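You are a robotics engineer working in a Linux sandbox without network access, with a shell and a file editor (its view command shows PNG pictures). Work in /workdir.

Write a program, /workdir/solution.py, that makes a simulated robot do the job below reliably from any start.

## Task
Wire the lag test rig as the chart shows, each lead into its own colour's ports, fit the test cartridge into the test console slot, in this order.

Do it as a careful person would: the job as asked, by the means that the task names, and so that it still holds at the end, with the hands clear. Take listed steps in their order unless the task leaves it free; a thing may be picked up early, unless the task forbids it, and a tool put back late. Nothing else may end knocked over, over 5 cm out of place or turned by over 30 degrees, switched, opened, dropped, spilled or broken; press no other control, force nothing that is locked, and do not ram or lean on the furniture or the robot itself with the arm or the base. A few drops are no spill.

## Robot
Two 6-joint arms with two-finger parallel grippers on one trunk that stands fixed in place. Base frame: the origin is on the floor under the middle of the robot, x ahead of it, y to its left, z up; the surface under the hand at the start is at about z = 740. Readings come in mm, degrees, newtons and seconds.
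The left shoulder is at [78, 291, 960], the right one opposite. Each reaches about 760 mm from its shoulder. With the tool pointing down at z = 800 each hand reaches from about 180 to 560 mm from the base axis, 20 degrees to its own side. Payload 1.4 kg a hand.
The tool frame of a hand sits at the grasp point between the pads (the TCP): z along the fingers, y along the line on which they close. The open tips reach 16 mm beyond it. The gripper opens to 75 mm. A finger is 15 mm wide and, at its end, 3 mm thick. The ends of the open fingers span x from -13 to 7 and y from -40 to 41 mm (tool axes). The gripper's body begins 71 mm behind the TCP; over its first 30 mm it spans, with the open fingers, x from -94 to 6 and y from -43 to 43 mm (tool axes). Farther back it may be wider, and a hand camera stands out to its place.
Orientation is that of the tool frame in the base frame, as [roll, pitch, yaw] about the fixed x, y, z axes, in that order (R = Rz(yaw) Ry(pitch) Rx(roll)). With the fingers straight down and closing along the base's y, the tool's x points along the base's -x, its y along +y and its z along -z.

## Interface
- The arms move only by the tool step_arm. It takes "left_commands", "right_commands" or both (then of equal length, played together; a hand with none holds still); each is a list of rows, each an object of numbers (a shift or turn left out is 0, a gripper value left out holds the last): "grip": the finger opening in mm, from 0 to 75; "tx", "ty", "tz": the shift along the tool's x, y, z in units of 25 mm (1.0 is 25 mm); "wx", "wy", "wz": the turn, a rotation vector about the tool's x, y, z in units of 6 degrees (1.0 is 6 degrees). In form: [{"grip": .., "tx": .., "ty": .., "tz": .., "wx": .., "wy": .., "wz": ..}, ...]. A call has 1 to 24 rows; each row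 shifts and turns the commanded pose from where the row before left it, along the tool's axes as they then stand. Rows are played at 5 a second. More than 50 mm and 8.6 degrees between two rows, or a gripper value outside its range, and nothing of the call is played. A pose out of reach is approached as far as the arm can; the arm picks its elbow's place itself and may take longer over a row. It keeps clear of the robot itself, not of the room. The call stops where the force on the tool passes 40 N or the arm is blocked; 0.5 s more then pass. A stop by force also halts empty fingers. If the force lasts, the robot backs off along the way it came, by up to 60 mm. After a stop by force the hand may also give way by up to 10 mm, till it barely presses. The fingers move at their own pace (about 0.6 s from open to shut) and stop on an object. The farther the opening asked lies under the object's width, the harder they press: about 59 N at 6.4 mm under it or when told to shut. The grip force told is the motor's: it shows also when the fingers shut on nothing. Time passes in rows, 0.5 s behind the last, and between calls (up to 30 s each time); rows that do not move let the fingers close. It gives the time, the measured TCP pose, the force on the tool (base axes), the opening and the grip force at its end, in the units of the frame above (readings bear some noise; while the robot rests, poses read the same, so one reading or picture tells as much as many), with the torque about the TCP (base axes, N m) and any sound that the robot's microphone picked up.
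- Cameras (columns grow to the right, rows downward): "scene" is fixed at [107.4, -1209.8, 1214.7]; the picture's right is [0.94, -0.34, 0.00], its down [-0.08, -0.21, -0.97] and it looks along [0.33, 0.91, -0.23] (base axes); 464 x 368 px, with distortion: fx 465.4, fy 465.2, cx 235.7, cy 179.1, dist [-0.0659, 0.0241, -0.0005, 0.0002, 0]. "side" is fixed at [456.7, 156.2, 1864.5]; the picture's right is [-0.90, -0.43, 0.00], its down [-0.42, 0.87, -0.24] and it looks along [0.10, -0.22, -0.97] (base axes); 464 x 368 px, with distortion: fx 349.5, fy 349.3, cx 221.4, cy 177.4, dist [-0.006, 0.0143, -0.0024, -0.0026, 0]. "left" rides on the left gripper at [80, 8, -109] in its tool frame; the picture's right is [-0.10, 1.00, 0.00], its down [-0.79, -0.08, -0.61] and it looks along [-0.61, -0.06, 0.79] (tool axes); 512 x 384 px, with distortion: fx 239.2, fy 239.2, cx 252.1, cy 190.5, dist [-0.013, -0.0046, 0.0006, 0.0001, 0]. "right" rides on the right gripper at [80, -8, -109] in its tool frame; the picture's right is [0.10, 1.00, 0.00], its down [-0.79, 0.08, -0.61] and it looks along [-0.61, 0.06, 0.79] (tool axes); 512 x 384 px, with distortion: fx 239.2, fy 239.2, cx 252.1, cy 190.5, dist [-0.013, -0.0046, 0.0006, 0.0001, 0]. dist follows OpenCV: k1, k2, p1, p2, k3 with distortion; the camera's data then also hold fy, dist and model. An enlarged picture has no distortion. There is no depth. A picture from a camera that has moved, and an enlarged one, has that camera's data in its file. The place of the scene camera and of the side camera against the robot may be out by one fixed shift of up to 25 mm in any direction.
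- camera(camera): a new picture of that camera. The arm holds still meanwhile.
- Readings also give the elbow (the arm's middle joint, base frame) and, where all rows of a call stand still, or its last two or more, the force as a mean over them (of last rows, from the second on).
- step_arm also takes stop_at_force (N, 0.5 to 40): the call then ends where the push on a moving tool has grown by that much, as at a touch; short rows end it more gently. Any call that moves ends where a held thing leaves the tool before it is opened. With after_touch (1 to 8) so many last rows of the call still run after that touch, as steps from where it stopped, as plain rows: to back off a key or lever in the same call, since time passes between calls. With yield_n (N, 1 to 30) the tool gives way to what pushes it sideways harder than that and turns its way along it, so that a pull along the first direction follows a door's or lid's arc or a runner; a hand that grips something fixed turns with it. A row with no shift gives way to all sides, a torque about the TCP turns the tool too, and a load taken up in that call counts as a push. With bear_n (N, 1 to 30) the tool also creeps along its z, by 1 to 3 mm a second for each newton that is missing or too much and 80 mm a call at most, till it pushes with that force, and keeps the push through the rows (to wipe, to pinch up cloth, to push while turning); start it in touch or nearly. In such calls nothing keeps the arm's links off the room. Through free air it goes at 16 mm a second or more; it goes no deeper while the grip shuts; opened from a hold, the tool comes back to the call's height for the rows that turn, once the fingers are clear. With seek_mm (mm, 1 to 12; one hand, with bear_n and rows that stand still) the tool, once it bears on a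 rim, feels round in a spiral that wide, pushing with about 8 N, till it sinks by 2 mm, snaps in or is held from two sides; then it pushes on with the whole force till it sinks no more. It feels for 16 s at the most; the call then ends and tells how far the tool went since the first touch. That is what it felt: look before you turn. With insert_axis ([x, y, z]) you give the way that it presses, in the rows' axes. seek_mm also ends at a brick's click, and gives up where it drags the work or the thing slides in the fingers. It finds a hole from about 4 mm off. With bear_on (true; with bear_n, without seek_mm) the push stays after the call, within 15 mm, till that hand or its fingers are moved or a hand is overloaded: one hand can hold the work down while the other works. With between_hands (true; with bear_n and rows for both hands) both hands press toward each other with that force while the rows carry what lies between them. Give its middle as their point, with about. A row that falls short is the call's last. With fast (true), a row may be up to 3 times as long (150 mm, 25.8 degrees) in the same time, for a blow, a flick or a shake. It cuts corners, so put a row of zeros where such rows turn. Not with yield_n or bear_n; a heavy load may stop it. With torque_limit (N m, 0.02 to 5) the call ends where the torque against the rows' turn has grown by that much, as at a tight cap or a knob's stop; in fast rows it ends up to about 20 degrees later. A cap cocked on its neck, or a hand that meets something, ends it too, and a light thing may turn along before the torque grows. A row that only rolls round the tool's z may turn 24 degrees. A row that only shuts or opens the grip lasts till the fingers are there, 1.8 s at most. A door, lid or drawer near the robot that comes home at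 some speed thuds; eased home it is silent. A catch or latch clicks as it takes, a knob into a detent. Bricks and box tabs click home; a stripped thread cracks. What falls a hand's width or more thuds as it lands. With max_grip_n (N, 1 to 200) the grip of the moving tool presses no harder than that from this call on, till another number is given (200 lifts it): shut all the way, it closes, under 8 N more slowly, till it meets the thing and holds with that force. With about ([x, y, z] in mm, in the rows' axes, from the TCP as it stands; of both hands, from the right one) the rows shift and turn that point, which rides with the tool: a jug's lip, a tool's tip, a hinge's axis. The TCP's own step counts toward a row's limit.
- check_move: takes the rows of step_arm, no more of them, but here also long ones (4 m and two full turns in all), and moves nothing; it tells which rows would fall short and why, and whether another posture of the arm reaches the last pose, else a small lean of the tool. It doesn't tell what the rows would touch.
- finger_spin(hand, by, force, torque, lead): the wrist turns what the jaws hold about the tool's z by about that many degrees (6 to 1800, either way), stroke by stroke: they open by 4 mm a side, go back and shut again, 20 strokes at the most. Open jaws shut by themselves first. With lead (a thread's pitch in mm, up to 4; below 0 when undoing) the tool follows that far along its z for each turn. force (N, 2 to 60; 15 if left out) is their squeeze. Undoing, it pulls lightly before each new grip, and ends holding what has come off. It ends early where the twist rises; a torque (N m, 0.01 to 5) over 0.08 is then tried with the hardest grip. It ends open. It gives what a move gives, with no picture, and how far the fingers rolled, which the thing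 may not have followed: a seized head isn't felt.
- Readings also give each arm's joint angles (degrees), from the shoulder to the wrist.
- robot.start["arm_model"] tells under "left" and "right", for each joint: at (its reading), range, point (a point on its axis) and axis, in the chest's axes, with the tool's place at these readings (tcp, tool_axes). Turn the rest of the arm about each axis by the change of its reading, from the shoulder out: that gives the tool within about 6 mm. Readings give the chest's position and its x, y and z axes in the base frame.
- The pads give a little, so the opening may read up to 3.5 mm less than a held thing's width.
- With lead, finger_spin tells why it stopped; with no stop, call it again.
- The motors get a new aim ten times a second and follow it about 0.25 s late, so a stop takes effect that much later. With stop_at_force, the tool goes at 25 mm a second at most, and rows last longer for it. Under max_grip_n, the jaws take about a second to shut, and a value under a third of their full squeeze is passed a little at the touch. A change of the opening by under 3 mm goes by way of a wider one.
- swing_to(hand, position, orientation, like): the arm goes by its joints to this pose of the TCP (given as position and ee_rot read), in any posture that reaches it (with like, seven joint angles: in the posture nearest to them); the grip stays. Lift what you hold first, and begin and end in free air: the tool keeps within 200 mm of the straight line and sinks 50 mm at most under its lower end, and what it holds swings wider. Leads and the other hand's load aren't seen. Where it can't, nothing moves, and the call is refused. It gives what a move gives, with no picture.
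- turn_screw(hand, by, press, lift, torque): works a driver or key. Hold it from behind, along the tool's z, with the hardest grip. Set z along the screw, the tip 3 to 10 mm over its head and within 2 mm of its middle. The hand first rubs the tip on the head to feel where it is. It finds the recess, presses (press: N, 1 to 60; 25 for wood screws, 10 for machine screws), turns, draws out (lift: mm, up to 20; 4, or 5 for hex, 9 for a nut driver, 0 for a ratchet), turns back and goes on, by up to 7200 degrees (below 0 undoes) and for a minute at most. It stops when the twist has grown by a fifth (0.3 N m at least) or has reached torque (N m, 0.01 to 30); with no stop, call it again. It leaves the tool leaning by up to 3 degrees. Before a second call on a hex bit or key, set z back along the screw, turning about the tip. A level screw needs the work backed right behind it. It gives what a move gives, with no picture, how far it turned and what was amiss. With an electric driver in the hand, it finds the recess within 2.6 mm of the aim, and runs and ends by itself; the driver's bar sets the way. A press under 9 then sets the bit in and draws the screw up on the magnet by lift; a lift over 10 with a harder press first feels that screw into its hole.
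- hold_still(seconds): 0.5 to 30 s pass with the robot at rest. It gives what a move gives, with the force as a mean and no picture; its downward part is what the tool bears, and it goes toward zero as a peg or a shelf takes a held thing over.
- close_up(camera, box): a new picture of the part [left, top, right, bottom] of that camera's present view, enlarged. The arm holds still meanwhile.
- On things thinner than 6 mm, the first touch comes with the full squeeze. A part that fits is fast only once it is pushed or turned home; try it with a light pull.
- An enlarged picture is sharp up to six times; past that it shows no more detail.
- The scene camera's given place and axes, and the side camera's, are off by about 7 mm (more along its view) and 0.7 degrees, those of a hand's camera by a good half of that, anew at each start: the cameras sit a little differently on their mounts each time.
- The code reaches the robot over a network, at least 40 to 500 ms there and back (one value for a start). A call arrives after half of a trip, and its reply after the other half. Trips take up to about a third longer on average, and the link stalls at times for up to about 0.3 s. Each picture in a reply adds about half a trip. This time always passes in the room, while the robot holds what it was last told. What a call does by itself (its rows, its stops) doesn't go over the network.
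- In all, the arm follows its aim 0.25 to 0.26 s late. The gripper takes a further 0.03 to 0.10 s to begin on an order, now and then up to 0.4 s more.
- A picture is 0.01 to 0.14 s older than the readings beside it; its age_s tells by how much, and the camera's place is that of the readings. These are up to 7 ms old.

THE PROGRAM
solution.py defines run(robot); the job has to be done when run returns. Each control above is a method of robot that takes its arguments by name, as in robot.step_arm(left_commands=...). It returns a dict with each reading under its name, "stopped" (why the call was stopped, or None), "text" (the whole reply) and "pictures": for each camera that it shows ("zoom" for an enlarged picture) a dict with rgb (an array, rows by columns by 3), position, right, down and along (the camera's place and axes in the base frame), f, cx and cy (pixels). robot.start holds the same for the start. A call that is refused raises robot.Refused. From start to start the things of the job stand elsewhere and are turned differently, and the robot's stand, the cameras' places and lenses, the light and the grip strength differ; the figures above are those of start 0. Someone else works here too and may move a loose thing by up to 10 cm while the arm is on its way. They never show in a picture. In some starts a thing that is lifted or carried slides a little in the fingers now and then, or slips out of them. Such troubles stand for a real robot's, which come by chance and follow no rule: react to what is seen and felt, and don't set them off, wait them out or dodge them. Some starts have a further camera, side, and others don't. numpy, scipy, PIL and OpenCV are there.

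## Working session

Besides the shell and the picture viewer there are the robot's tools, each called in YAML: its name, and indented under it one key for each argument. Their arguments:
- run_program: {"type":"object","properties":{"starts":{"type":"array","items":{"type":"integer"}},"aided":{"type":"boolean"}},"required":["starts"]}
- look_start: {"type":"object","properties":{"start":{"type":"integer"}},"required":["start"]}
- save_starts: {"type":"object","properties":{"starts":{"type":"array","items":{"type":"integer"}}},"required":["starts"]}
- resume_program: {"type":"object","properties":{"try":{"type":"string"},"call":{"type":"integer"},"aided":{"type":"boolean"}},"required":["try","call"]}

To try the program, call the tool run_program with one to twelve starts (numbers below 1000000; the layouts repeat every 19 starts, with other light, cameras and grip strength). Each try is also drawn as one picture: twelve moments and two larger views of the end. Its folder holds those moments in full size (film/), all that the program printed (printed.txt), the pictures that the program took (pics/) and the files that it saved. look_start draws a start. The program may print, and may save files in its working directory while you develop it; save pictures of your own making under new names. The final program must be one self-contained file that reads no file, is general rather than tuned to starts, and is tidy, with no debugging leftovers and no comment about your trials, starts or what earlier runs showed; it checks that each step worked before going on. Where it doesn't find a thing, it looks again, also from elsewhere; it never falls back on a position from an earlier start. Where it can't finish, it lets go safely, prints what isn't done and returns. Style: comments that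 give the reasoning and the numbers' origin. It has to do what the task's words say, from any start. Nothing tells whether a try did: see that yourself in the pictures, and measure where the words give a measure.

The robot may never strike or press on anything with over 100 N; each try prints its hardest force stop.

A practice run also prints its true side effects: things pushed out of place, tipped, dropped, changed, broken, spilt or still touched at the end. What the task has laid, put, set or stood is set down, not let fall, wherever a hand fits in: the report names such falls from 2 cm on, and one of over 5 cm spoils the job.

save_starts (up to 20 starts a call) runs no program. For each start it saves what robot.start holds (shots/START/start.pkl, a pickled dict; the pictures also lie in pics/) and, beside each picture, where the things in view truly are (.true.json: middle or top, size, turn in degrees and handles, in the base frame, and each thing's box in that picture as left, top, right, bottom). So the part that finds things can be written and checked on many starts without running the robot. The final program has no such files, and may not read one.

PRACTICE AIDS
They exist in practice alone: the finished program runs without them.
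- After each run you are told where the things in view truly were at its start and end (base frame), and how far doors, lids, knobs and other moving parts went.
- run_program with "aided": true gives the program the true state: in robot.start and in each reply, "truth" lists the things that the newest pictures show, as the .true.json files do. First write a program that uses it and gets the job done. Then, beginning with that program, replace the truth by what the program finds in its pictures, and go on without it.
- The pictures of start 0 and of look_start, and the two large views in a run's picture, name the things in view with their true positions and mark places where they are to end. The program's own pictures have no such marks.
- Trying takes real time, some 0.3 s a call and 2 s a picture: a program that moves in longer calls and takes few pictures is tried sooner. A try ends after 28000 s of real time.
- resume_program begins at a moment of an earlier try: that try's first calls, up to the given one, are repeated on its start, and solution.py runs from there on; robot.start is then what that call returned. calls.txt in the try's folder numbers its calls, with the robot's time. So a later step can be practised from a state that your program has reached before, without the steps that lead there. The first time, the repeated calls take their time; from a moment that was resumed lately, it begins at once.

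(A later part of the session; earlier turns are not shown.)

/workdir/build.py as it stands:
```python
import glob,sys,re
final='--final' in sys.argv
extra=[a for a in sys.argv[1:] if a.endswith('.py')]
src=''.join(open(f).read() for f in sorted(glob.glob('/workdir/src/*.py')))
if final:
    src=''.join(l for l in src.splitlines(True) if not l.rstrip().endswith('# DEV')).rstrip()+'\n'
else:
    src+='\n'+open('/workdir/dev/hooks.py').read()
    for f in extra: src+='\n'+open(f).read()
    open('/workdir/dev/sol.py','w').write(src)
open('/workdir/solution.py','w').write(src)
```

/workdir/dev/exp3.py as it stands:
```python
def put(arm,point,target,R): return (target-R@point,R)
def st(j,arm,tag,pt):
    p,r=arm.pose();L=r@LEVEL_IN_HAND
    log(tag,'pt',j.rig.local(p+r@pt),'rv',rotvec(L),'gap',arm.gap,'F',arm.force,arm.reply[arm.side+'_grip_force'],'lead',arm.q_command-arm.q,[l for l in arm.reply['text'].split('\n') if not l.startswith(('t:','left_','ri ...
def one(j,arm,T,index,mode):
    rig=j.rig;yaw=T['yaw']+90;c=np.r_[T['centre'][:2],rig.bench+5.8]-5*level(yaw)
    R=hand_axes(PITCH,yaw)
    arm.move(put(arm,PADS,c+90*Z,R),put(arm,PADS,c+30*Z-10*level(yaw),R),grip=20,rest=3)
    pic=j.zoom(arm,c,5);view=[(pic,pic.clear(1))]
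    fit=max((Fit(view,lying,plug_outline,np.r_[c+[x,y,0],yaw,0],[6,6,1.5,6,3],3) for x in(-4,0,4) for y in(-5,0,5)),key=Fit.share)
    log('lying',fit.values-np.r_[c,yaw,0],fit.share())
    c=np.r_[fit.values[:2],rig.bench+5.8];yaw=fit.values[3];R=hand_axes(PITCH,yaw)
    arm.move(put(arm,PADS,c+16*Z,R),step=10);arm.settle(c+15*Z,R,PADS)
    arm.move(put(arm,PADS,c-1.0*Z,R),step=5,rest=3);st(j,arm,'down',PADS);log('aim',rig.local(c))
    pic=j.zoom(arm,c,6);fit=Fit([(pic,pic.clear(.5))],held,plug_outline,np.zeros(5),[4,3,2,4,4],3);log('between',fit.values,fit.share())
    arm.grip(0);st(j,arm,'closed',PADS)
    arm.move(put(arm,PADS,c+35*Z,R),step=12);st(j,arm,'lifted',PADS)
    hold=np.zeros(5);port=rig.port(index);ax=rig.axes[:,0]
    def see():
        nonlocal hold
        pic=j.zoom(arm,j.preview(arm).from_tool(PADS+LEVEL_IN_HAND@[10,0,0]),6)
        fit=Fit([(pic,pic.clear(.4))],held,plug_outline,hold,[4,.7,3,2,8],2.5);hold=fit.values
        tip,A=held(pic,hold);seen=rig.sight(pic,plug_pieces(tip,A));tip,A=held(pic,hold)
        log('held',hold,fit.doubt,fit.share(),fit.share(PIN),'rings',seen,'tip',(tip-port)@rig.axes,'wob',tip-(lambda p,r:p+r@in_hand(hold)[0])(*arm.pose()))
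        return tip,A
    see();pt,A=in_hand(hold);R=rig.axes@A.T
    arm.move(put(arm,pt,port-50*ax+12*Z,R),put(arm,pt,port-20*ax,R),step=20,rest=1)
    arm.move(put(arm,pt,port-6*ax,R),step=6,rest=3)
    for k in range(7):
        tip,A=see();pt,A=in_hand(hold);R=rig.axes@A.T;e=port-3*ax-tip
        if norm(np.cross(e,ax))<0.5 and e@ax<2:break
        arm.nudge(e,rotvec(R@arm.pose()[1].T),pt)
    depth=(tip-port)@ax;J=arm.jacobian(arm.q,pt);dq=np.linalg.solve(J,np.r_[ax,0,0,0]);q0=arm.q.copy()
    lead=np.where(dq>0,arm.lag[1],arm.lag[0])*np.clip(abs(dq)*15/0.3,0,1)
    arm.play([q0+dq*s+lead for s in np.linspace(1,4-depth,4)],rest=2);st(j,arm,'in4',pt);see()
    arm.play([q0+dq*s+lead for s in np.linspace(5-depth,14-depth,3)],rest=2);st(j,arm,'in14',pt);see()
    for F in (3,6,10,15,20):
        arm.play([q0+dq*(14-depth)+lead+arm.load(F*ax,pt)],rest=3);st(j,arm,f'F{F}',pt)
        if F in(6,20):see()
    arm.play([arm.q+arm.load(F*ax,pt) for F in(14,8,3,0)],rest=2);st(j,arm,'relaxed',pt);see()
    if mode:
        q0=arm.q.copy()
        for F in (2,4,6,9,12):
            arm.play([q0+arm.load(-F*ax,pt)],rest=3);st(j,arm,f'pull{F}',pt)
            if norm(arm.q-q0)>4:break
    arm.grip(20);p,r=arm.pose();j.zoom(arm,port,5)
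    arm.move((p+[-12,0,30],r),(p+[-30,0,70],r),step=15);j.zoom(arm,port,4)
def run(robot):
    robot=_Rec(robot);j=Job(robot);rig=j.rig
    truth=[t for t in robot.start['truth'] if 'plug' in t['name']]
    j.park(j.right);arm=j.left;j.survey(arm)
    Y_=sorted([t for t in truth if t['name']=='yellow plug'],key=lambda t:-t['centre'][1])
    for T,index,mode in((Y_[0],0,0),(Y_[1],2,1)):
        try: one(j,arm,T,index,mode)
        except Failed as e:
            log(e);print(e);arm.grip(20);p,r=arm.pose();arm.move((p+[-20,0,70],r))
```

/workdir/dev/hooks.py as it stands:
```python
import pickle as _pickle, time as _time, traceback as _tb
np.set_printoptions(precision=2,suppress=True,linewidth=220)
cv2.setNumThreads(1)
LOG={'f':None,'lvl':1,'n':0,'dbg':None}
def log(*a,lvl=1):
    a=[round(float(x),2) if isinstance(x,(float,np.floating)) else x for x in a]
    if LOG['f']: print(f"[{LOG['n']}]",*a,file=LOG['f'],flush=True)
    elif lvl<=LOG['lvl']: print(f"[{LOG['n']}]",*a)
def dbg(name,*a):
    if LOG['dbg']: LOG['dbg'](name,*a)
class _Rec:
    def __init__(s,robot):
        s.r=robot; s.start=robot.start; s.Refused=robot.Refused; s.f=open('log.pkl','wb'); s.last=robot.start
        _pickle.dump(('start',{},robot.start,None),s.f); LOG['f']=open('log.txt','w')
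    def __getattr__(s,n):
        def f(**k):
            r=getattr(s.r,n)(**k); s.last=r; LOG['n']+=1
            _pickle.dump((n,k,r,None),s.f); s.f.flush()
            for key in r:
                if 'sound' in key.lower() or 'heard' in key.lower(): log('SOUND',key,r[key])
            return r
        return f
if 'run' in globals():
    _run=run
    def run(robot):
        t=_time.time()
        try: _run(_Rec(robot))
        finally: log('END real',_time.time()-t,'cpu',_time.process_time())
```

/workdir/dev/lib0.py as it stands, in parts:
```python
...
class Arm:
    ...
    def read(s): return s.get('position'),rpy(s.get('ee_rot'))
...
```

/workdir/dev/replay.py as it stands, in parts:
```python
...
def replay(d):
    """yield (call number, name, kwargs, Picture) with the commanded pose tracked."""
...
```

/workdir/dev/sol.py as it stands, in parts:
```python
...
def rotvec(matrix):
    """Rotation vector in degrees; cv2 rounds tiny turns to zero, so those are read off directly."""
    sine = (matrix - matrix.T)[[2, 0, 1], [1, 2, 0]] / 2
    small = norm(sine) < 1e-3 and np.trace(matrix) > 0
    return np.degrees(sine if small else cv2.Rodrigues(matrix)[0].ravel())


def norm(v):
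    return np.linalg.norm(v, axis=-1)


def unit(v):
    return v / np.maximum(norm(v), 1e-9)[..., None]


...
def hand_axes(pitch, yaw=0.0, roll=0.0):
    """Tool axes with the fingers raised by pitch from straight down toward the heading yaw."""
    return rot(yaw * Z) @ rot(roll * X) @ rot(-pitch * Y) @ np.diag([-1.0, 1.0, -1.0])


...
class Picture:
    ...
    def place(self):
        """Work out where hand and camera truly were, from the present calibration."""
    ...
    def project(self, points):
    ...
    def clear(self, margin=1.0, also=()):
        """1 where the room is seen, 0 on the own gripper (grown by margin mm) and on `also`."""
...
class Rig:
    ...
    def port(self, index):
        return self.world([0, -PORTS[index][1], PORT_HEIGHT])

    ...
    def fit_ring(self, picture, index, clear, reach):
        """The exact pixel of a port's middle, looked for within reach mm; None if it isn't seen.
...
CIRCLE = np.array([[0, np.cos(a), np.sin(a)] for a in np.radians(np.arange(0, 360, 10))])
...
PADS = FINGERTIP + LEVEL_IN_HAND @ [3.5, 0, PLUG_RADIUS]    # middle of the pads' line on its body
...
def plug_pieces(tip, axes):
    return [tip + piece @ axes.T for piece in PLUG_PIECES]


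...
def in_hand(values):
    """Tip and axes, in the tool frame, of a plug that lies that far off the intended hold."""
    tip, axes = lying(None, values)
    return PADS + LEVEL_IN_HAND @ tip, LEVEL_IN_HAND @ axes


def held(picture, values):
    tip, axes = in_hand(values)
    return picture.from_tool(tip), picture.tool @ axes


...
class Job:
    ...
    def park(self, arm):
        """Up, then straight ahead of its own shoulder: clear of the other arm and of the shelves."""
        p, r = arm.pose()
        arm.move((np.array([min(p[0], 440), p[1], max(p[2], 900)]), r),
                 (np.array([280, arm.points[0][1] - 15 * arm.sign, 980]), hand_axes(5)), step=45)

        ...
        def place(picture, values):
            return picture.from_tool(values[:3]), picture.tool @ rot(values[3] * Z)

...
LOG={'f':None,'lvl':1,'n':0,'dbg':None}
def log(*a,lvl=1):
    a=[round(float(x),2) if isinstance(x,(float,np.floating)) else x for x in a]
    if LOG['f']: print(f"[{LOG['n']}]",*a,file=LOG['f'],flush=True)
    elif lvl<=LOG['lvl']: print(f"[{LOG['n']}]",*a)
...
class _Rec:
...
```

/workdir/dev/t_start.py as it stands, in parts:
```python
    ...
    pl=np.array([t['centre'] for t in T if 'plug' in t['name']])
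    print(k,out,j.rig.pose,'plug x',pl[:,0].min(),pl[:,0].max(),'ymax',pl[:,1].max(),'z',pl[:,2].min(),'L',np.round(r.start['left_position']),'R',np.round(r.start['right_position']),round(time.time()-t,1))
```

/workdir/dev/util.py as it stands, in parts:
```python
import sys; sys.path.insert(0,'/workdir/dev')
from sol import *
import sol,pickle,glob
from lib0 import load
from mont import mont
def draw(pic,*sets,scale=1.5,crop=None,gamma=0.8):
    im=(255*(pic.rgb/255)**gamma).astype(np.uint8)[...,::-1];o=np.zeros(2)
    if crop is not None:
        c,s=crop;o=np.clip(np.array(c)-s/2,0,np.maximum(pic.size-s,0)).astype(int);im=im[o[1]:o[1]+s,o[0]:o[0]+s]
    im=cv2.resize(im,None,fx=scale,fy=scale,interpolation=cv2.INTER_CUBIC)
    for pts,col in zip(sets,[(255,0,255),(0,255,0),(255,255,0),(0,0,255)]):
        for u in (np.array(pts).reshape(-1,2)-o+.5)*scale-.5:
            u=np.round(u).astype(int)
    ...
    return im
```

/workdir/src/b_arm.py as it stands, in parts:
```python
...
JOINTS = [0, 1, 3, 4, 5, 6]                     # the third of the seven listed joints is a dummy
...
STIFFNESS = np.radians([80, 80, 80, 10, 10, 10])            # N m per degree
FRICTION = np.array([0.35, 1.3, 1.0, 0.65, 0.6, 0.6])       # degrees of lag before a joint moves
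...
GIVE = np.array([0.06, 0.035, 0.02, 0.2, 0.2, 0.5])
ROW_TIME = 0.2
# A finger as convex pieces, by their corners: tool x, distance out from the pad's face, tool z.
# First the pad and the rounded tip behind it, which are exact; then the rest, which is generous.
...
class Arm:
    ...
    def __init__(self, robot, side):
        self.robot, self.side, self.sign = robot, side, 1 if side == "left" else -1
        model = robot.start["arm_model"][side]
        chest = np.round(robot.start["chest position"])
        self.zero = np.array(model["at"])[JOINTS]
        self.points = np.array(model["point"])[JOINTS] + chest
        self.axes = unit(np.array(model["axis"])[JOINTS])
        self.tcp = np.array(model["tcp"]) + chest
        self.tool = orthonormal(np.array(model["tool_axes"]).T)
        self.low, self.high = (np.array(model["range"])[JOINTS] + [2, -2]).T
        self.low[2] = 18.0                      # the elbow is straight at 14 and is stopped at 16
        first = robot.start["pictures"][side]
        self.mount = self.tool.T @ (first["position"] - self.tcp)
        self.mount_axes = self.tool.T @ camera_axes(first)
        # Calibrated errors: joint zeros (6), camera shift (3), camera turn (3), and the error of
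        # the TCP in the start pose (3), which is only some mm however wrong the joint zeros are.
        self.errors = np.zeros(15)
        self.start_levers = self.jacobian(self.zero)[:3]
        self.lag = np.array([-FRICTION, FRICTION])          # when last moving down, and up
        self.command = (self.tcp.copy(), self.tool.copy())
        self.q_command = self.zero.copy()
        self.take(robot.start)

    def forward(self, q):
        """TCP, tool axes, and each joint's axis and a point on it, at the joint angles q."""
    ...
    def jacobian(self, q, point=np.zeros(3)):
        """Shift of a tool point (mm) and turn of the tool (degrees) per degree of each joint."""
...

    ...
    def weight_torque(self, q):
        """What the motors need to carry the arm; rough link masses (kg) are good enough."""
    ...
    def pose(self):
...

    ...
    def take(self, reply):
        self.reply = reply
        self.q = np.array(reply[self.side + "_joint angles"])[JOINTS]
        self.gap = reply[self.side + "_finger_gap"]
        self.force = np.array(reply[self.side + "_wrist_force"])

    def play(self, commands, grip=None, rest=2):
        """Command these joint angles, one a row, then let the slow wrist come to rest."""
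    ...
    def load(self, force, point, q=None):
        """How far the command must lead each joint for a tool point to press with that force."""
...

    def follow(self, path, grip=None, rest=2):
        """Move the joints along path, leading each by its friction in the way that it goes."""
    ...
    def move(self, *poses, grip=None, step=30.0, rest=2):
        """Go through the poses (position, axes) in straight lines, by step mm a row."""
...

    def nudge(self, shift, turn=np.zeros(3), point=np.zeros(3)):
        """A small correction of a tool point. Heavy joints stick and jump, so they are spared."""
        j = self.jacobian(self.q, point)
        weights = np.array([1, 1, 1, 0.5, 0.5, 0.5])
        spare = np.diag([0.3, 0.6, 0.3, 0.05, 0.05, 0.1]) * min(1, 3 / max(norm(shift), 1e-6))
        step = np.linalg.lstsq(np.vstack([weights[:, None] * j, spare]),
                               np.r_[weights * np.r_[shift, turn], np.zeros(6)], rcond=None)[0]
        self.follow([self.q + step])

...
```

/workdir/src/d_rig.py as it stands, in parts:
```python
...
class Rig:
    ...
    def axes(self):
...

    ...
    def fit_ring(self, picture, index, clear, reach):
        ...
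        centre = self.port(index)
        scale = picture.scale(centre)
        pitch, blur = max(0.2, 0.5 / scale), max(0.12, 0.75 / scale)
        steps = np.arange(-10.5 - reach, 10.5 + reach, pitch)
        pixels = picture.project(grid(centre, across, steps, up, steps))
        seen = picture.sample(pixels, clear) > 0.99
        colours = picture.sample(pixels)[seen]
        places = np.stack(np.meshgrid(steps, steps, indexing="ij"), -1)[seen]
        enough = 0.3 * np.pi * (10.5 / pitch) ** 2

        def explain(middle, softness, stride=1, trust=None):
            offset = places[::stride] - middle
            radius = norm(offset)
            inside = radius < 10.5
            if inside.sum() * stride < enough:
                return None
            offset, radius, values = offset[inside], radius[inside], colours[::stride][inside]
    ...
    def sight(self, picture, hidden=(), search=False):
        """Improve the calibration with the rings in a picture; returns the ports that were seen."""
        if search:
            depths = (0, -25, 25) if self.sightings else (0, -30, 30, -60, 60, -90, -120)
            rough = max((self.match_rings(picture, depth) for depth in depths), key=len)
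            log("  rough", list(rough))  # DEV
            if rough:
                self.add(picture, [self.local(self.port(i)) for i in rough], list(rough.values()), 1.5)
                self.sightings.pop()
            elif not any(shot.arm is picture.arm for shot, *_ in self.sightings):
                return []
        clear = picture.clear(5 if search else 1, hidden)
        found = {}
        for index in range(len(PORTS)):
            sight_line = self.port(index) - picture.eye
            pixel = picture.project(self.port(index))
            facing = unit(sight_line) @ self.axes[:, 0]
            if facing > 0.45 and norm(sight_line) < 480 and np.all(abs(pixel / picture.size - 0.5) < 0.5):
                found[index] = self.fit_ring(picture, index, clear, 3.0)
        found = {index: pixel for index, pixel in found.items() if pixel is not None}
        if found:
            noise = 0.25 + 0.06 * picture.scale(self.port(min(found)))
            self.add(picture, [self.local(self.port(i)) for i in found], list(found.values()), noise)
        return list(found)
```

View /workdir/tmp/a.png

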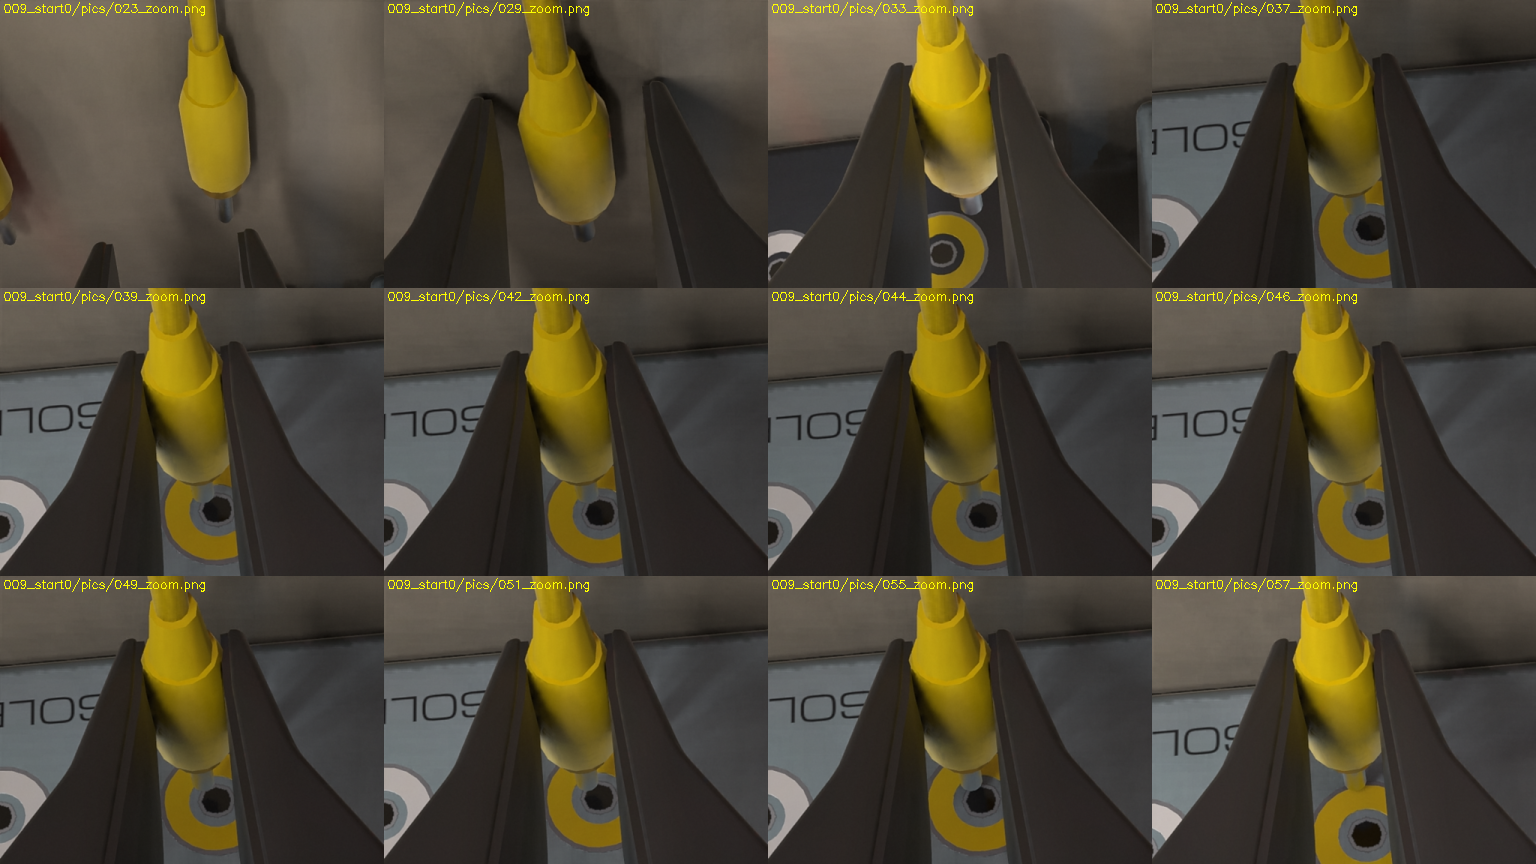

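```bash
cd /workdir/dev && cat > t4.py <<'E'
from replay import *
for d in ('009_start0','009_start3'):
    j,pics=replay(d);a=j.left;prev=None
    for p in pics:
        if 27<=p.n<=45 or (d[-1]=='3' and 66<=p.n<=83):
            lead=(p.torque-a.weight_torque(p.q))/STIFFNESS
            rep=j.L[p.n-1][2]
            if prev is not None: print(p.n,'dcmd',(p.q+lead-prev[0]-prev[1])[:5],'dq',(p.q-prev[0])[:5],'lead',lead[:5],'drift',a.forward(p.q)[0]-rep['left_position'])
            prev=p.q,lead
    print(np.linalg.inv(a.jacobian(p.q,in_hand(np.zeros(5))[0]))[:,:3].T*10);print(a.jacobian(p.q,in_hand(np.zeros(5))[0])[:3])
E
python3 t4.py
```

```text
30 dcmd [-16.8    6.72  -3.66  -1.54  -5.96] dq [-16.74   4.77  -4.51  -1.34  -5.75] lead [-0.27  0.8  -0.5   0.5   0.13] drift [ 0.26  0.26 -0.13]
32 dcmd [-0.16  0.27 -0.65  0.49 -0.59] dq [ 0.01  0.21 -0.56  0.38 -0.1 ] lead [-0.43  0.87 -0.59  0.6  -0.37] drift [-0.49 -0.11  0.02]
34 dcmd [-0.02 -2.03 -0.23  0.44  0.06] dq [-0.06 -0.04 -0.08  0.21 -0.04] lead [-0.38 -1.12 -0.74  0.83 -0.27] drift [-0.28  0.21  0.03]
36 dcmd [-0.01 -0.08 -0.24  0.67 -0.18] dq [-0.01  0.   -0.37  0.96  0.05] lead [-0.39 -1.2  -0.61  0.55 -0.5 ] drift [ 0.1   0.36 -0.02]
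38 dcmd [ 0.01  0.04 -0.07 -1.18 -0.02] dq [-0.04 -0.04  0.01 -0.08 -0.24] lead [-0.34 -1.12 -0.69 -0.56 -0.29] drift [0.09 0.29 0.07]
40 dcmd [ 0.    0.23  1.25 -0.22  0.78] dq [ 0.   -0.02  0.06  0.    0.16] lead [-0.34 -0.87  0.5  -0.78  0.34] drift [-0.02  0.22 -0.04]
42 dcmd [-0.01  1.84 -1.16  0.13  0.09] dq [-0.03  0.08 -0.06 -0.09  0.  ] lead [-0.32  0.89 -0.61 -0.56  0.42] drift [-0.15  0.28 -0.22]
45 dcmd [ 0.22  1.4  -1.91  1.92 -0.44] dq [-0.    1.01 -1.37  0.63 -0.07] lead [-0.1   1.28 -1.15  0.72  0.06] drift [-0.14  0.2  -0.46]
[[-0.38  1.84 -3.48  1.61 -0.16 -0.34]
 [-1.18 -0.6   1.15 -0.63 -0.5  -1.08]
 [ 0.   -1.16 -0.45  1.61 -0.   -0.  ]]
[[-2.57 -3.27 -6.27 -4.11  0.92 -0.03]
 [-8.85  1.04  1.99  1.31  3.22 -0.28]
 [-0.   -8.87 -5.5  -1.72  0.2  -0.  ]]
30 dcmd [-24.59  17.76 -21.11  -1.15 -21.13] dq [-25.09  14.92 -20.97  -1.09 -21.4 ] lead [ 0.36  1.38 -0.97  0.38 -0.26] drift [0.04 0.11 0.06]
32 dcmd [ 0.22  0.49 -0.51 -1.33  0.88] dq [ 0.16  0.26 -0.02 -0.06  0.17] lead [ 0.41  1.61 -1.46 -0.89  0.45] drift [-0.14  0.15  0.23]
34 dcmd [-0.1   0.2  -0.17  1.25  0.12] dq [-0.01  0.41 -0.42  0.04  0.02] lead [ 0.32  1.41 -1.22  0.33  0.56] drift [-0.16  0.09 -0.03]
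36 dcmd [-0.07 -0.27 -0.28  0.15  0.01] dq [-0.02  0.03 -0.76  0.12  0.  ] lead [ 0.28  1.11 -0.73  0.36  0.57] drift [0.12 0.27 0.39]
38 dcmd [-0.04  0.36  0.15  0.47 -0.01] dq [0.   0.02 0.   0.01 0.  ] lead [ 0.23  1.45 -0.58  0.82  0.56] drift [0.11 0.24 0.33]
40 dcmd [-0.06 -0.3   1.47  0.01 -0.02] dq [ 0.    0.01  0.05  0.42 -0.01] lead [0.17 1.13 0.84 0.4  0.55] drift [ 0.05 -0.01  0.2 ]
42 dcmd [-0.61  0.3  -1.8   0.14  0.02] dq [-0.31  0.22 -0.06 -0.   -0.04] lead [-0.13  1.21 -0.9   0.54  0.61] drift [ 0.05  0.13 -0.04]
45 dcmd [ 0.67  1.23 -1.98  0.68 -0.24] dq [ 0.3   1.15 -1.72  1.23  0.02] lead [ 0.24  1.3  -1.16 -0.    0.34] drift [ 0.06  0.1  -0.03]
66 dcmd [ 29.77 -13.72  13.8    6.54  22.42] dq [ 30.13 -11.05  13.97   4.51  23.5 ] lead [-0.13 -1.37 -1.33  2.03 -0.74] drift [ 0.02 -0.2   0.45]
69 dcmd [-12.27  15.08 -18.23  -0.29 -14.66] dq [-11.84  12.46 -18.96   0.41 -14.99] lead [-0.55  1.24 -0.61  1.34 -0.41] drift [ 0.19 -0.1  -0.03]
71 dcmd [-0.47  0.48 -0.75  0.37 -0.32] dq [-0.59  0.35 -0.31  0.2  -0.07] lead [-0.44  1.37 -1.04  1.51 -0.66] drift [-0.48  0.23  0.05]
73 dcmd [ 0.08  0.1   1.86 -0.42 -0.27] dq [-0.02  0.04  0.04 -0.01 -0.15] lead [-0.34  1.42  0.78  1.1  -0.78] drift [-0.37  0.28 -0.08]
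75 dcmd [-0.23  0.2   0.01 -1.96 -0.33] dq [-0.07  0.05  0.14 -0.87 -0.51] lead [-0.49  1.58  0.65  0.01 -0.6 ] drift [-0.04  0.08 -0.01]
77 dcmd [-0.07 -0.04  0.25 -0.5  -0.22] dq [-0.18  0.04  0.09 -0.45 -0.38] lead [-0.38  1.49  0.81 -0.04 -0.43] drift [-0.09 -0.15  0.05]
79 dcmd [ 0.74 -0.4   0.36 -0.58  0.95] dq [ 0.23  0.03  0.35 -0.48  0.16] lead [ 0.12  1.06  0.81 -0.14  0.36] drift [ 0.09 -0.08 -0.15]
81 dcmd [-0.7   1.46 -3.91  2.08 -0.81] dq [-0.27  0.92 -1.88  0.18 -0.12] lead [-0.3   1.6  -1.21  1.76 -0.34] drift [0.42 0.07 0.38]
83 dcmd [-0.28  1.73 -3.21  1.46 -0.14] dq [-0.03  1.55 -3.12  2.17 -0.04] lead [-0.56  1.78 -1.31  1.05 -0.43] drift [-0.1  -0.15  0.07]
[[-0.27  1.81 -3.38  1.56 -0.13 -0.23]
 [-1.24 -0.4   0.76 -0.45 -0.6  -1.09]
 [-0.   -1.21 -0.45  1.66  0.   -0.  ]]
[[-1.72 -3.22 -6.45 -4.1   0.6  -0.01]
 [-9.09  0.69  1.38  0.88  3.29 -0.28]
 [-0.   -8.9  -5.69 -2.    0.19 -0.  ]]
```

```bash
cd /workdir && grep "^\[\(3[0-9]\|4[0-9]\)\]   ring" runs/009_start{0,3}/log.txt | head; cd dev; cat > t5.py <<'E'
from replay import *
ims=[]
for d in ('009_start0','009_start3'):
    j,pics=replay(d);sol.LOG['lvl']=0
    t=[l for l in open(f'/workdir/runs/{d}/log.txt') if ' errors' in l][0].replace('[',' ').replace(']',' ').split()[2:]
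    t=np.array(t,float);j.left.errors=t[:15];j.rig.pose=t[15:]
    for p in pics:
        if p.n in(30,42,45):
            p.place();cl=p.clear(1,plug_pieces(*held(p,np.array([1,0,.3,.2,-.3]))))
            c=cv2.findContours(cl.astype(np.uint8),cv2.RETR_LIST,cv2.CHAIN_APPROX_NONE)[0]
            sol.LOG['lvl']=2;print(p.n,j.rig.fit_ring(p,0,cl,3.0))
            ims.append(draw(p,np.vstack(c)[::3],p.project(j.rig.port(0)+8.3*CIRCLE),scale=1))
cv2.imwrite('/workdir/tmp/a.png',np.vstack([np.hstack(ims[i:i+3]) for i in (0,3)]))
E
rm ../tmp/a.png; python3 t5.py
```

```text
runs/009_start3/log.txt:[32]   ring 1 [ 3.47 -4.72] 0.64
30 None
42 None
45 None
30 None
42 None
45 None
```

View /workdir/tmp/a.png

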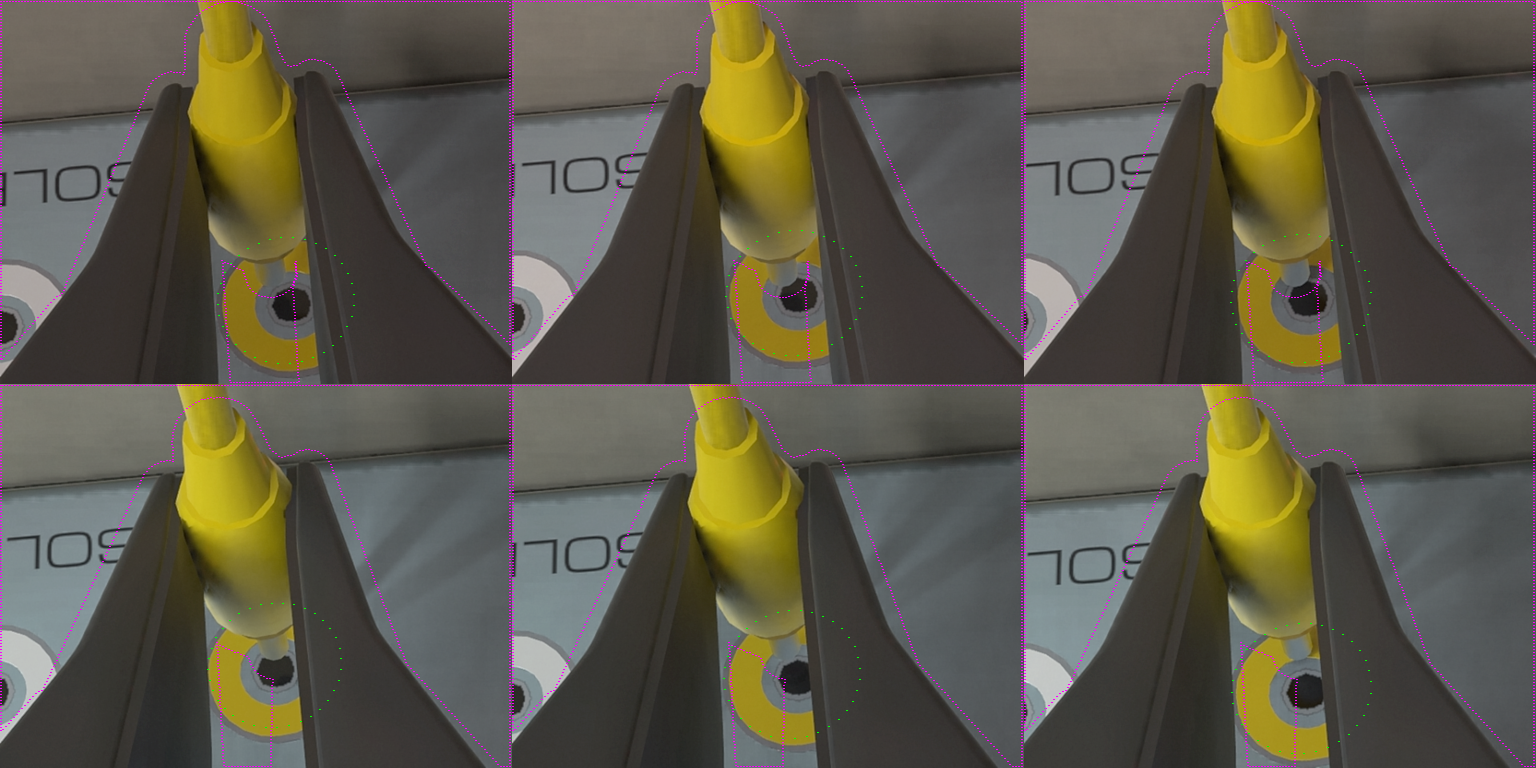

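```bash
cd /workdir && python3 - <<'E'
s=open('src/b_arm.py').read()
s=s.replace('''        self.q = np.array(reply[self.side + "_joint angles"])[JOINTS]
''','''        # The angles are rounded to 0.1 degrees, which is 0.9 mm at the hand; its position is finer.
        q = np.array(reply[self.side + "_joint angles"])[JOINTS]
        levers = self.jacobian(q)[:3]
        miss = reply[self.side + "_position"] - self.forward(q)[0]
        self.q = q + levers.T @ np.linalg.solve(levers @ levers.T + 20 * np.eye(3), miss)
''')
open('src/b_arm.py','w').write(s)
E
cat > dev/exp4.py <<'E'
def run(robot):
    robot=_Rec(robot);j=Job(robot);j.park(j.right);arm=j.left
    arm.move((np.array([470,200,900.]),hand_axes(28)),(np.array([520,200,840.]),hand_axes(28)),grip=10,rest=3)
    arm.play([arm.q],rest=2)
    for k in (0,1,2,3,4):
      for rows in (1,2):
        out=[]
        for A in ((1.2,1.5,1.8,2.1,2.5,3) if rows==1 else (1.1,1.3,1.6)):
            for sgn in (1,1,-1,-1):
                q=arm.q.copy();d=np.zeros(6);d[k]=sgn*A*FRICTION[k]*(1.3 if k>2 else 1);p0=np.array(arm.reply['left_position'])
                arm.play([q+d]*rows+[q],rest=0)
                L=arm.jacobian(q)[:3,k];out.append((np.array(arm.reply['left_position'])-p0)@L/(L@L))
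            log('J',k+1,'rows',rows,'amp',abs(d[k]),np.array(out[-4:]))
E
python3 build.py dev/exp4.py
```

```text
(no output)
```

run_program:
  starts: [0,3]
  aided: true

```text
start 0: the program ran to its end; ended at 229 s after 183 calls; force stops 0; side effects: none; picture: runs/010_start0/film.png
truly, at the start (base frame, mm): yellow lead middle [377.0, 153.0, 743.0]; yellow plug middle [491.0, 167.0, 746.0], turned -95.0 degrees; yellow plug middle [487.0, 121.0, 746.0], turned -95.0 degrees; white lead middle [371.0, 224.0, 743.0]; white plug middle [483.0, 251.0, 746.0], turned -88.0 degrees; white plug middle [484.0, 205.0, 746.0], turned -88.0 degrees; green lead middle [341.0, -64.0, 743.0]; green plug middle [452.0, -37.0, 746.0], turned -88.0 degrees; green plug middle [453.0, -83.0, 746.0], turned -88.0 degrees; blue lead middle [329.0, 40.0, 743.0]; blue plug middle [443.0, 50.0, 746.0], turned -96.0 degrees; blue plug middle [437.0, 5.0, 746.0], turned -96.0 degrees; red lead middle [289.0, -178.0, 743.0]; red plug middle [397.0, -139.0, 746.0], turned -82.0 degrees; red plug middle [403.0, -185.0, 746.0], turned -82.0 degrees; black lead middle [360.0, -364.0, 743.0]
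truly, at the end (base frame, mm): yellow lead middle [377.0, 153.0, 743.0]; yellow plug middle [491.0, 167.0, 746.0], turned -95.0 degrees; yellow plug middle [487.0, 121.0, 746.0], turned -95.0 degrees; white lead middle [371.0, 224.0, 743.0]; white plug middle [483.0, 251.0, 746.0], turned -88.0 degrees; white plug middle [484.0, 205.0, 746.0], turned -88.0 degrees; green lead middle [341.0, -64.0, 743.0]; green plug middle [452.0, -37.0, 746.0], turned -88.0 degrees; green plug middle [453.0, -83.0, 746.0], turned -88.0 degrees; blue lead middle [329.0, 40.0, 743.0]; blue plug middle [443.0, 50.0, 746.0], turned -96.0 degrees; blue plug middle [437.0, 5.0, 746.0], turned -96.0 degrees; red lead middle [289.0, -178.0, 743.0]; red plug middle [397.0, -139.0, 746.0], turned -82.0 degrees; red plug middle [403.0, -185.0, 746.0], turned -82.0 degrees; black lead middle [360.0, -364.0, 743.0]

start 3: the program ran to its end; ended at 196 s after 183 calls; force stops 0; side effects: none; picture: runs/010_start3/film.png
truly, at the start (base frame, mm): yellow lead middle [322.0, 145.0, 743.0]; yellow plug middle [418.0, 207.0, 746.0], turned -69.0 degrees; yellow plug middle [435.0, 164.0, 746.0], turned -69.0 degrees; white lead middle [349.0, 359.0, 743.0]; white plug middle [455.0, 316.0, 746.0], turned -124.0 degrees; white plug middle [429.0, 278.0, 746.0], turned -124.0 degrees; green lead middle [350.0, -4.0, 744.0]; green plug middle [461.0, 12.0, 746.0], turned -89.0 degrees; green plug middle [463.0, -32.0, 746.0], turned -94.0 degrees; blue lead middle [398.0, 37.0, 743.0]; blue plug middle [496.0, 97.0, 746.0], turned -70.0 degrees; blue plug middle [511.0, 52.0, 746.0], turned -71.0 degrees; red lead middle [391.0, -86.0, 743.0]; red plug middle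 [503.0, -64.0, 746.0], turned -91.0 degrees; red plug middle [502.0, -110.0, 746.0], turned -91.0 degrees; black lead middle [386.0, -292.0, 743.0]
truly, at the end (base frame, mm): yellow lead middle [322.0, 145.0, 743.0]; yellow plug middle [418.0, 207.0, 746.0], turned -69.0 degrees; yellow plug middle [435.0, 164.0, 746.0], turned -69.0 degrees; white lead middle [349.0, 359.0, 743.0]; white plug middle [455.0, 316.0, 746.0], turned -124.0 degrees; white plug middle [429.0, 278.0, 746.0], turned -124.0 degrees; green lead middle [350.0, -4.0, 744.0]; green plug middle [461.0, 12.0, 746.0], turned -89.0 degrees; green plug middle [463.0, -32.0, 746.0], turned -94.0 degrees; blue lead middle [398.0, 37.0, 743.0]; blue plug middle [496.0, 97.0, 746.0], turned -70.0 degrees; blue plug middle [511.0, 52.0, 746.0], turned -71.0 degrees; red lead middle [391.0, -86.0, 743.0]; red plug middle [503.0, -64.0, 746.0], turned -91.0 degrees; red plug middle [502.0, -110.0, 746.0], turned -91.0 degrees; black lead middle [386.0, -292.0, 743.0]
```

```bash
cd /workdir && paste <(cut -c1-62 runs/010_start0/log.txt) <(sed 's/.*amp//' runs/010_start3/log.txt) | sed 's/  */ /g'
```

```text
[7] J 1 rows 1 amp 0.42 [ 0.13 -0.01 0.02 0.03]	 0.42 [ 0.01 0. -0.02 -0.01]
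[11] J 1 rows 1 amp 0.52 [ 0.01 -0.06 0. -0.03]	 0.52 [0. 0.04 0.01 0.01]
[15] J 1 rows 1 amp 0.63 [ 0.01 0. 0.01 -0.04]	 0.63 [ 0.03 0. -0.02 -0.01]
[19] J 1 rows 1 amp 0.73 [-0.01 -0.01 -0.02 -0. ]	 0.73 [ 0.05 0. -0.04 -0.01]
[23] J 1 rows 1 amp 0.88 [ 0.03 0.01 -0.08 -0.02]	 0.88 [ 0.04 0.01 -0.07 -0.01]
[27] J 1 rows 1 amp 1.05 [0.01 0.11 0.03 0. ]	 1.05 [ 0. 0.01 -0.01 -0.04]
[31] J 1 rows 2 amp 0.39 [ 0.05 -0.04 0.03 -0. ]	 0.39 [-0.03 0.01 -0.02 -0.01]
[35] J 1 rows 2 amp 0.45 [-0.04 -0.01 -0.02 0.06]	 0.45 [ 0.04 -0.02 -0.01 0. ]
[39] J 1 rows 2 amp 0.56 [ 0.06 -0.05 -0.05 0.01]	 0.56 [ 0.04 0.01 0.01 -0.06]
[43] J 2 rows 1 amp 1.56 [ 0.01 0. -0.01 -0. ]	 1.56 [ 0.01 0. -0.01 -0. ]
[47] J 2 rows 1 amp 1.95 [ 0.03 0.07 -0. -0.01]	 1.95 [ 0.03 0. -0.01 -0. ]
[51] J 2 rows 1 amp 2.34 [ 0.25 0.16 -0.01 -0.01]	 2.34 [ 0.03 0.02 -0.01 -0. ]
[55] J 2 rows 1 amp 2.73 [ 0.31 0.34 -0.18 0.01]	 2.73 [ 0.05 0.03 -0.03 0. ]
[59] J 2 rows 1 amp 3.25 [ 0.93 1.12 -0.13 -0.01]	 3.25 [ 0.44 0.31 -0.26 -0.19]
[63] J 2 rows 1 amp 3.9 [ 1.03 0.64 -0.77 -0.72]	 3.9 [ 0.77 0.48 -0.61 -0.58]
[67] J 2 rows 2 amp 1.43 [ 0.01 -0.02 -0.01 -0. ]	 1.43 [ 0. 0.01 -0.02 0. ]
[71] J 2 rows 2 amp 1.69 [ 0.22 0.04 -0.03 -0.01]	 1.69 [ 0.02 0.02 -0.01 -0.01]
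[75] J 2 rows 2 amp 2.08 [ 0.21 0.49 -0.07 -0.22]	 2.08 [ 0.31 0.29 -0.19 -0.13]
[79] J 3 rows 1 amp 1.2 [ 0.01 -0. -0.02 0.01]	 1.2 [ 0.36 0.01 -0.01 0. ]
[83] J 3 rows 1 amp 1.5 [ 0.12 0.6 -0.2 -0.04]	 1.5 [ 0.6 0.45 -0.01 0. ]
[87] J 3 rows 1 amp 1.8 [ 0.05 0.02 -0.2 -0.59]	 1.8 [ 0.38 0.93 0. -0. ]
[91] J 3 rows 1 amp 2.1 [ 0.38 0.36 -0.41 -0.03]	 2.1 [ 1.06 0.85 -0.16 -0.01]
[95] J 3 rows 1 amp 2.5 [ 0.53 0.84 -0.55 0.02]	 2.5 [ 1.27 1.11 -0.33 -0.05]
[99] J 3 rows 1 amp 3.0 [ 0.55 0.73 -0.59 -0.63]	 3.0 [ 1.76 1.27 -0.41 -0.58]
[103] J 3 rows 2 amp 1.1 [0.18 0.62 0. 0.01]	 1.1 [ 0.54 0.56 -0. -0. ]
[107] J 3 rows 2 amp 1.3 [ 0.78 0.89 -0.46 -0.31]	 1.3 [ 1.04 1.16 -0.25 -0.07]
[111] J 3 rows 2 amp 1.6 [ 0.4 0.16 -0.48 -0.3 ]	 1.6 [ 1.03 0.94 -0.07 -0.07]
[115] J 4 rows 1 amp 1.01 [-0. 0.04 -0.03 0. ]	 1.01 [ 0.01 0.01 0.01 -0.01]
[119] J 4 rows 1 amp 1.27 [ 0.15 0.02 -0. -0.01]	 1.27 [-0. 0.02 0. 0. ]
[123] J 4 rows 1 amp 1.52 [ 0.04 -0.01 -0.02 -0.01]	 1.52 [ 0.02 0.02 -0.02 0. ]
[127] J 4 rows 1 amp 1.77 [ 0.41 0.43 -0.19 -0.18]	 1.77 [ 0.02 0.2 -0.18 -0.02]
[131] J 4 rows 1 amp 2.11 [ 0.35 0.3 -0.04 -0.24]	 2.11 [ 0.28 0.35 -0.19 -0.08]
[135] J 4 rows 1 amp 2.54 [ 0.46 0.61 -0.41 -0.23]	 2.54 [ 0.54 0.52 -0.59 -0.36]
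[139] J 4 rows 2 amp 0.93 [ 0.13 0.27 -0.03 -0.03]	 0.93 [ 0.02 0.07 -0.02 -0.14]
[143] J 4 rows 2 amp 1.1 [ 0.04 0.01 -0.04 -0.05]	 1.1 [ 0.02 0. -0.22 -0.02]
[147] J 4 rows 2 amp 1.35 [ 0.14 0.41 -0.14 0. ]	 1.35 [ 0.46 0.32 -0.01 0.01]
[151] J 5 rows 1 amp 0.94 [-0.04 0.03 -0. 0.21]	 0.94 [-0.07 0.03 -0.11 -0.04]
[155] J 5 rows 1 amp 1.17 [-0.04 0.14 -0. -0.1 ]	 1.17 [ 0.1 0. -0.07 0. ]
[159] J 5 rows 1 amp 1.4 [ 0.15 -0.07 -0.24 -0.22]	 1.4 [ 0.1 0.1 0.07 -0.04]
[163] J 5 rows 1 amp 1.64 [ 0.26 0.07 -0.27 -0.26]	 1.64 [ 0.03 -0.04 0.03 -0. ]
[167] J 5 rows 1 amp 1.95 [ 0.37 0.28 -0.34 -0.48]	 1.95 [ 0.07 0.32 -0.35 -0.42]
[171] J 5 rows 1 amp 2.34 [ 0.54 0.21 -0.51 -0.55]	 2.34 [ 0.25 0.35 -0.33 -0.36]
[175] J 5 rows 2 amp 0.86 [-0.08 -0.01 -0.08 0.07]	 0.86 [ 0.07 0.07 -0.04 0. ]
[179] J 5 rows 2 amp 1.01 [ 0.11 0.03 -0.07 -0.37]	 1.01 [-0.07 -0.01 0.07 -0.01]
[183] J 5 rows 2 amp 1.25 [ 0.18 0.25 -0.37 -0.37]	 1.25 [ 0.07 -0.03 -0.08 -0.11]
```

```bash
cd /workdir && python3 - <<'E'
s=open('src/b_arm.py').read()
s=s.replace('''ROW_TIME = 0.2
''','''# At rest a joint sticks, and then jumps. The smallest steps come from a kick of one row: the step
# is KICK_GAIN times what the kick has over KICK, at least LEAST_STEP, give or take STEP_SCATTER.
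KICK, KICK_GAIN = np.array([1.0, 2.4, 1.3, 1.3, 1.15, 1.2]), 0.43
LEAST_STEP = np.array([0.1, 0.18, 0.3, 0.2, 0.17, 0.2])
STEP_SCATTER = np.array([0.12, 0.15, 0.25, 0.12, 0.12, 0.2])
ROW_TIME = 0.2
''')
s=s.replace('''        self.command = (self.tcp.copy()''','''        self.kick = np.array([KICK, KICK])
        self.command = (self.tcp.copy()''')
s=s[:s.index('    def nudge(')]+'''    def nudge(self, step):
        """A small step of the joints: by kicks if it is tiny, learning how hard they must be."""
        start, way = self.q, (step > 0).astype(int)
        if abs(step).max() > 1.5:
            return self.follow([start + step / 2, start + step])
        kick = np.sign(step) * (self.kick[way, range(6)] + abs(step) / KICK_GAIN)
        self.play([start + kick, start + step], rest=0)
        short = (step - (self.q - start)) * np.sign(step)
        self.kick[way, range(6)] = np.clip(self.kick[way, range(6)] + 0.5 * short / KICK_GAIN,
                                           0.3 * KICK, 1.7 * KICK)
        log("   nudge", step, self.q - start, lvl=2)  # DEV

    def settle(self, point, target, axes, tolerance, weights=np.eye(3), tries=6):
        """Nudge till the readings put a tool point on target; weights say which misses matter.

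        Every joint that moves adds scatter, so the set of joints that promises most is used.
        """
        for left in range(tries, -1, -1):
            p, r = self.pose()
            miss = np.r_[weights @ (target - p - r @ point), 0.25 * rotvec(axes @ r.T)]
            log("  settle", miss[:3], miss[3:] * 4, lvl=2)  # DEV
            if norm(miss[:3]) < tolerance and norm(miss[3:]) < 0.6 or not left:
                return norm(miss[:3])
            levers = self.jacobian(self.q, point)
            levers, options = np.vstack([weights @ levers[:3], 0.25 * levers[3:]]), []
            for used in np.array(list(itertools.product((0, 1), repeat=6)))[1:]:
                step = np.linalg.lstsq(levers * used, miss, rcond=1e-6)[0]
                step = used * np.sign(step) * np.maximum(abs(step), LEAST_STEP)
                scatter = levers * (used * STEP_SCATTER + 0.1 * abs(step))
                options.append((norm(miss - levers @ step) ** 2 + (scatter ** 2).sum(), list(step)))
            self.nudge(np.array(min(options)[1]))


'''
open('src/b_arm.py','w').write(s)
s=open('src/d_rig.py').read()
s=s.replace("enough = 0.3 *","enough = 0.22 *").replace("5 if search else 1, hidden","5 if search else 0.3, hidden")
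open('src/d_rig.py','w').write(s)
s=open('dev/exp3.py').read()
s=s.replace("arm.settle(c+15*Z,R,PADS)","arm.settle(PADS,c+15*Z,R,1.0,np.diag([1,1,.3]))")
s=s.replace("[10,0,0]),6)\n","[14,0,0]),6);pic.gap=11.6\n")
a=s.index("    arm.move(put(arm,pt,port-6*ax,R)");b=s.index("    if mode:")
s=s[:a]+'''    arm.move(put(arm,pt,port-7*ax-3*Z,R),step=6,rest=3)
    for attempt in range(3):
      for k in range(5):
        tip,A=see();pt,A=in_hand(hold);R=rig.axes@A.T;p,r=arm.pose();bias=tip-p-r@pt
        L=arm.jacobian(arm.q,pt)[:3,3];u=-unit(L);W=np.eye(3)-0.85*np.outer(u,u);goal=port+1.3*ax-7*u
        log('miss',W@(goal-tip))
        if norm(W@(goal-tip))<0.65:break
        arm.settle(pt,goal-bias,R,0.5,W,8)
      q0=arm.q.copy();d=np.zeros(6);d[3]=-(((port-tip)@u+4.5)/norm(L)+1.3)
      arm.play([q0+d*s for s in(.4,.6,.8,1)],rest=2);st(j,arm,'swing',pt);tip,A=see()
      if (tip-port)@ax>1.3:break
      arm.play([q0-d*.3],rest=2)
    F=0
    for k in range(12):
        dq=np.linalg.solve(arm.jacobian(arm.q,pt),np.r_[ax,0,0,0]);p,r=arm.pose();before=(p+r@pt-port)@ax
        lead=np.where(dq>0,arm.lag[1],arm.lag[0])*np.clip(abs(dq)*15/0.3,0,1)
        arm.play([arm.q+dq*3+lead+arm.load(F*ax,pt)],rest=2);st(j,arm,f'F{F}',pt)
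        p,r=arm.pose()
        if (p+r@pt-port)@ax-before<1.5:
            if F>=12:break
            F+=3
    see()
    arm.play([arm.q+arm.load(F*ax*s,pt) for s in(.6,.3,0)],rest=2);st(j,arm,'relaxed',pt);see()
'''+s[b:]
s=s.replace("(Y_[1],2,1)","([t for t in truth if t['name']=='blue plug'][0],5,1)").replace("for x in(-4,0,4)","for x in(-8,-4,0,4)").replace("(2,4,6,9,12)","(2,4,6,8,10,12)")
open('dev/exp3.py','w').write(s)
E
python3 build.py dev/exp3.py
```

```text
(no output)
```

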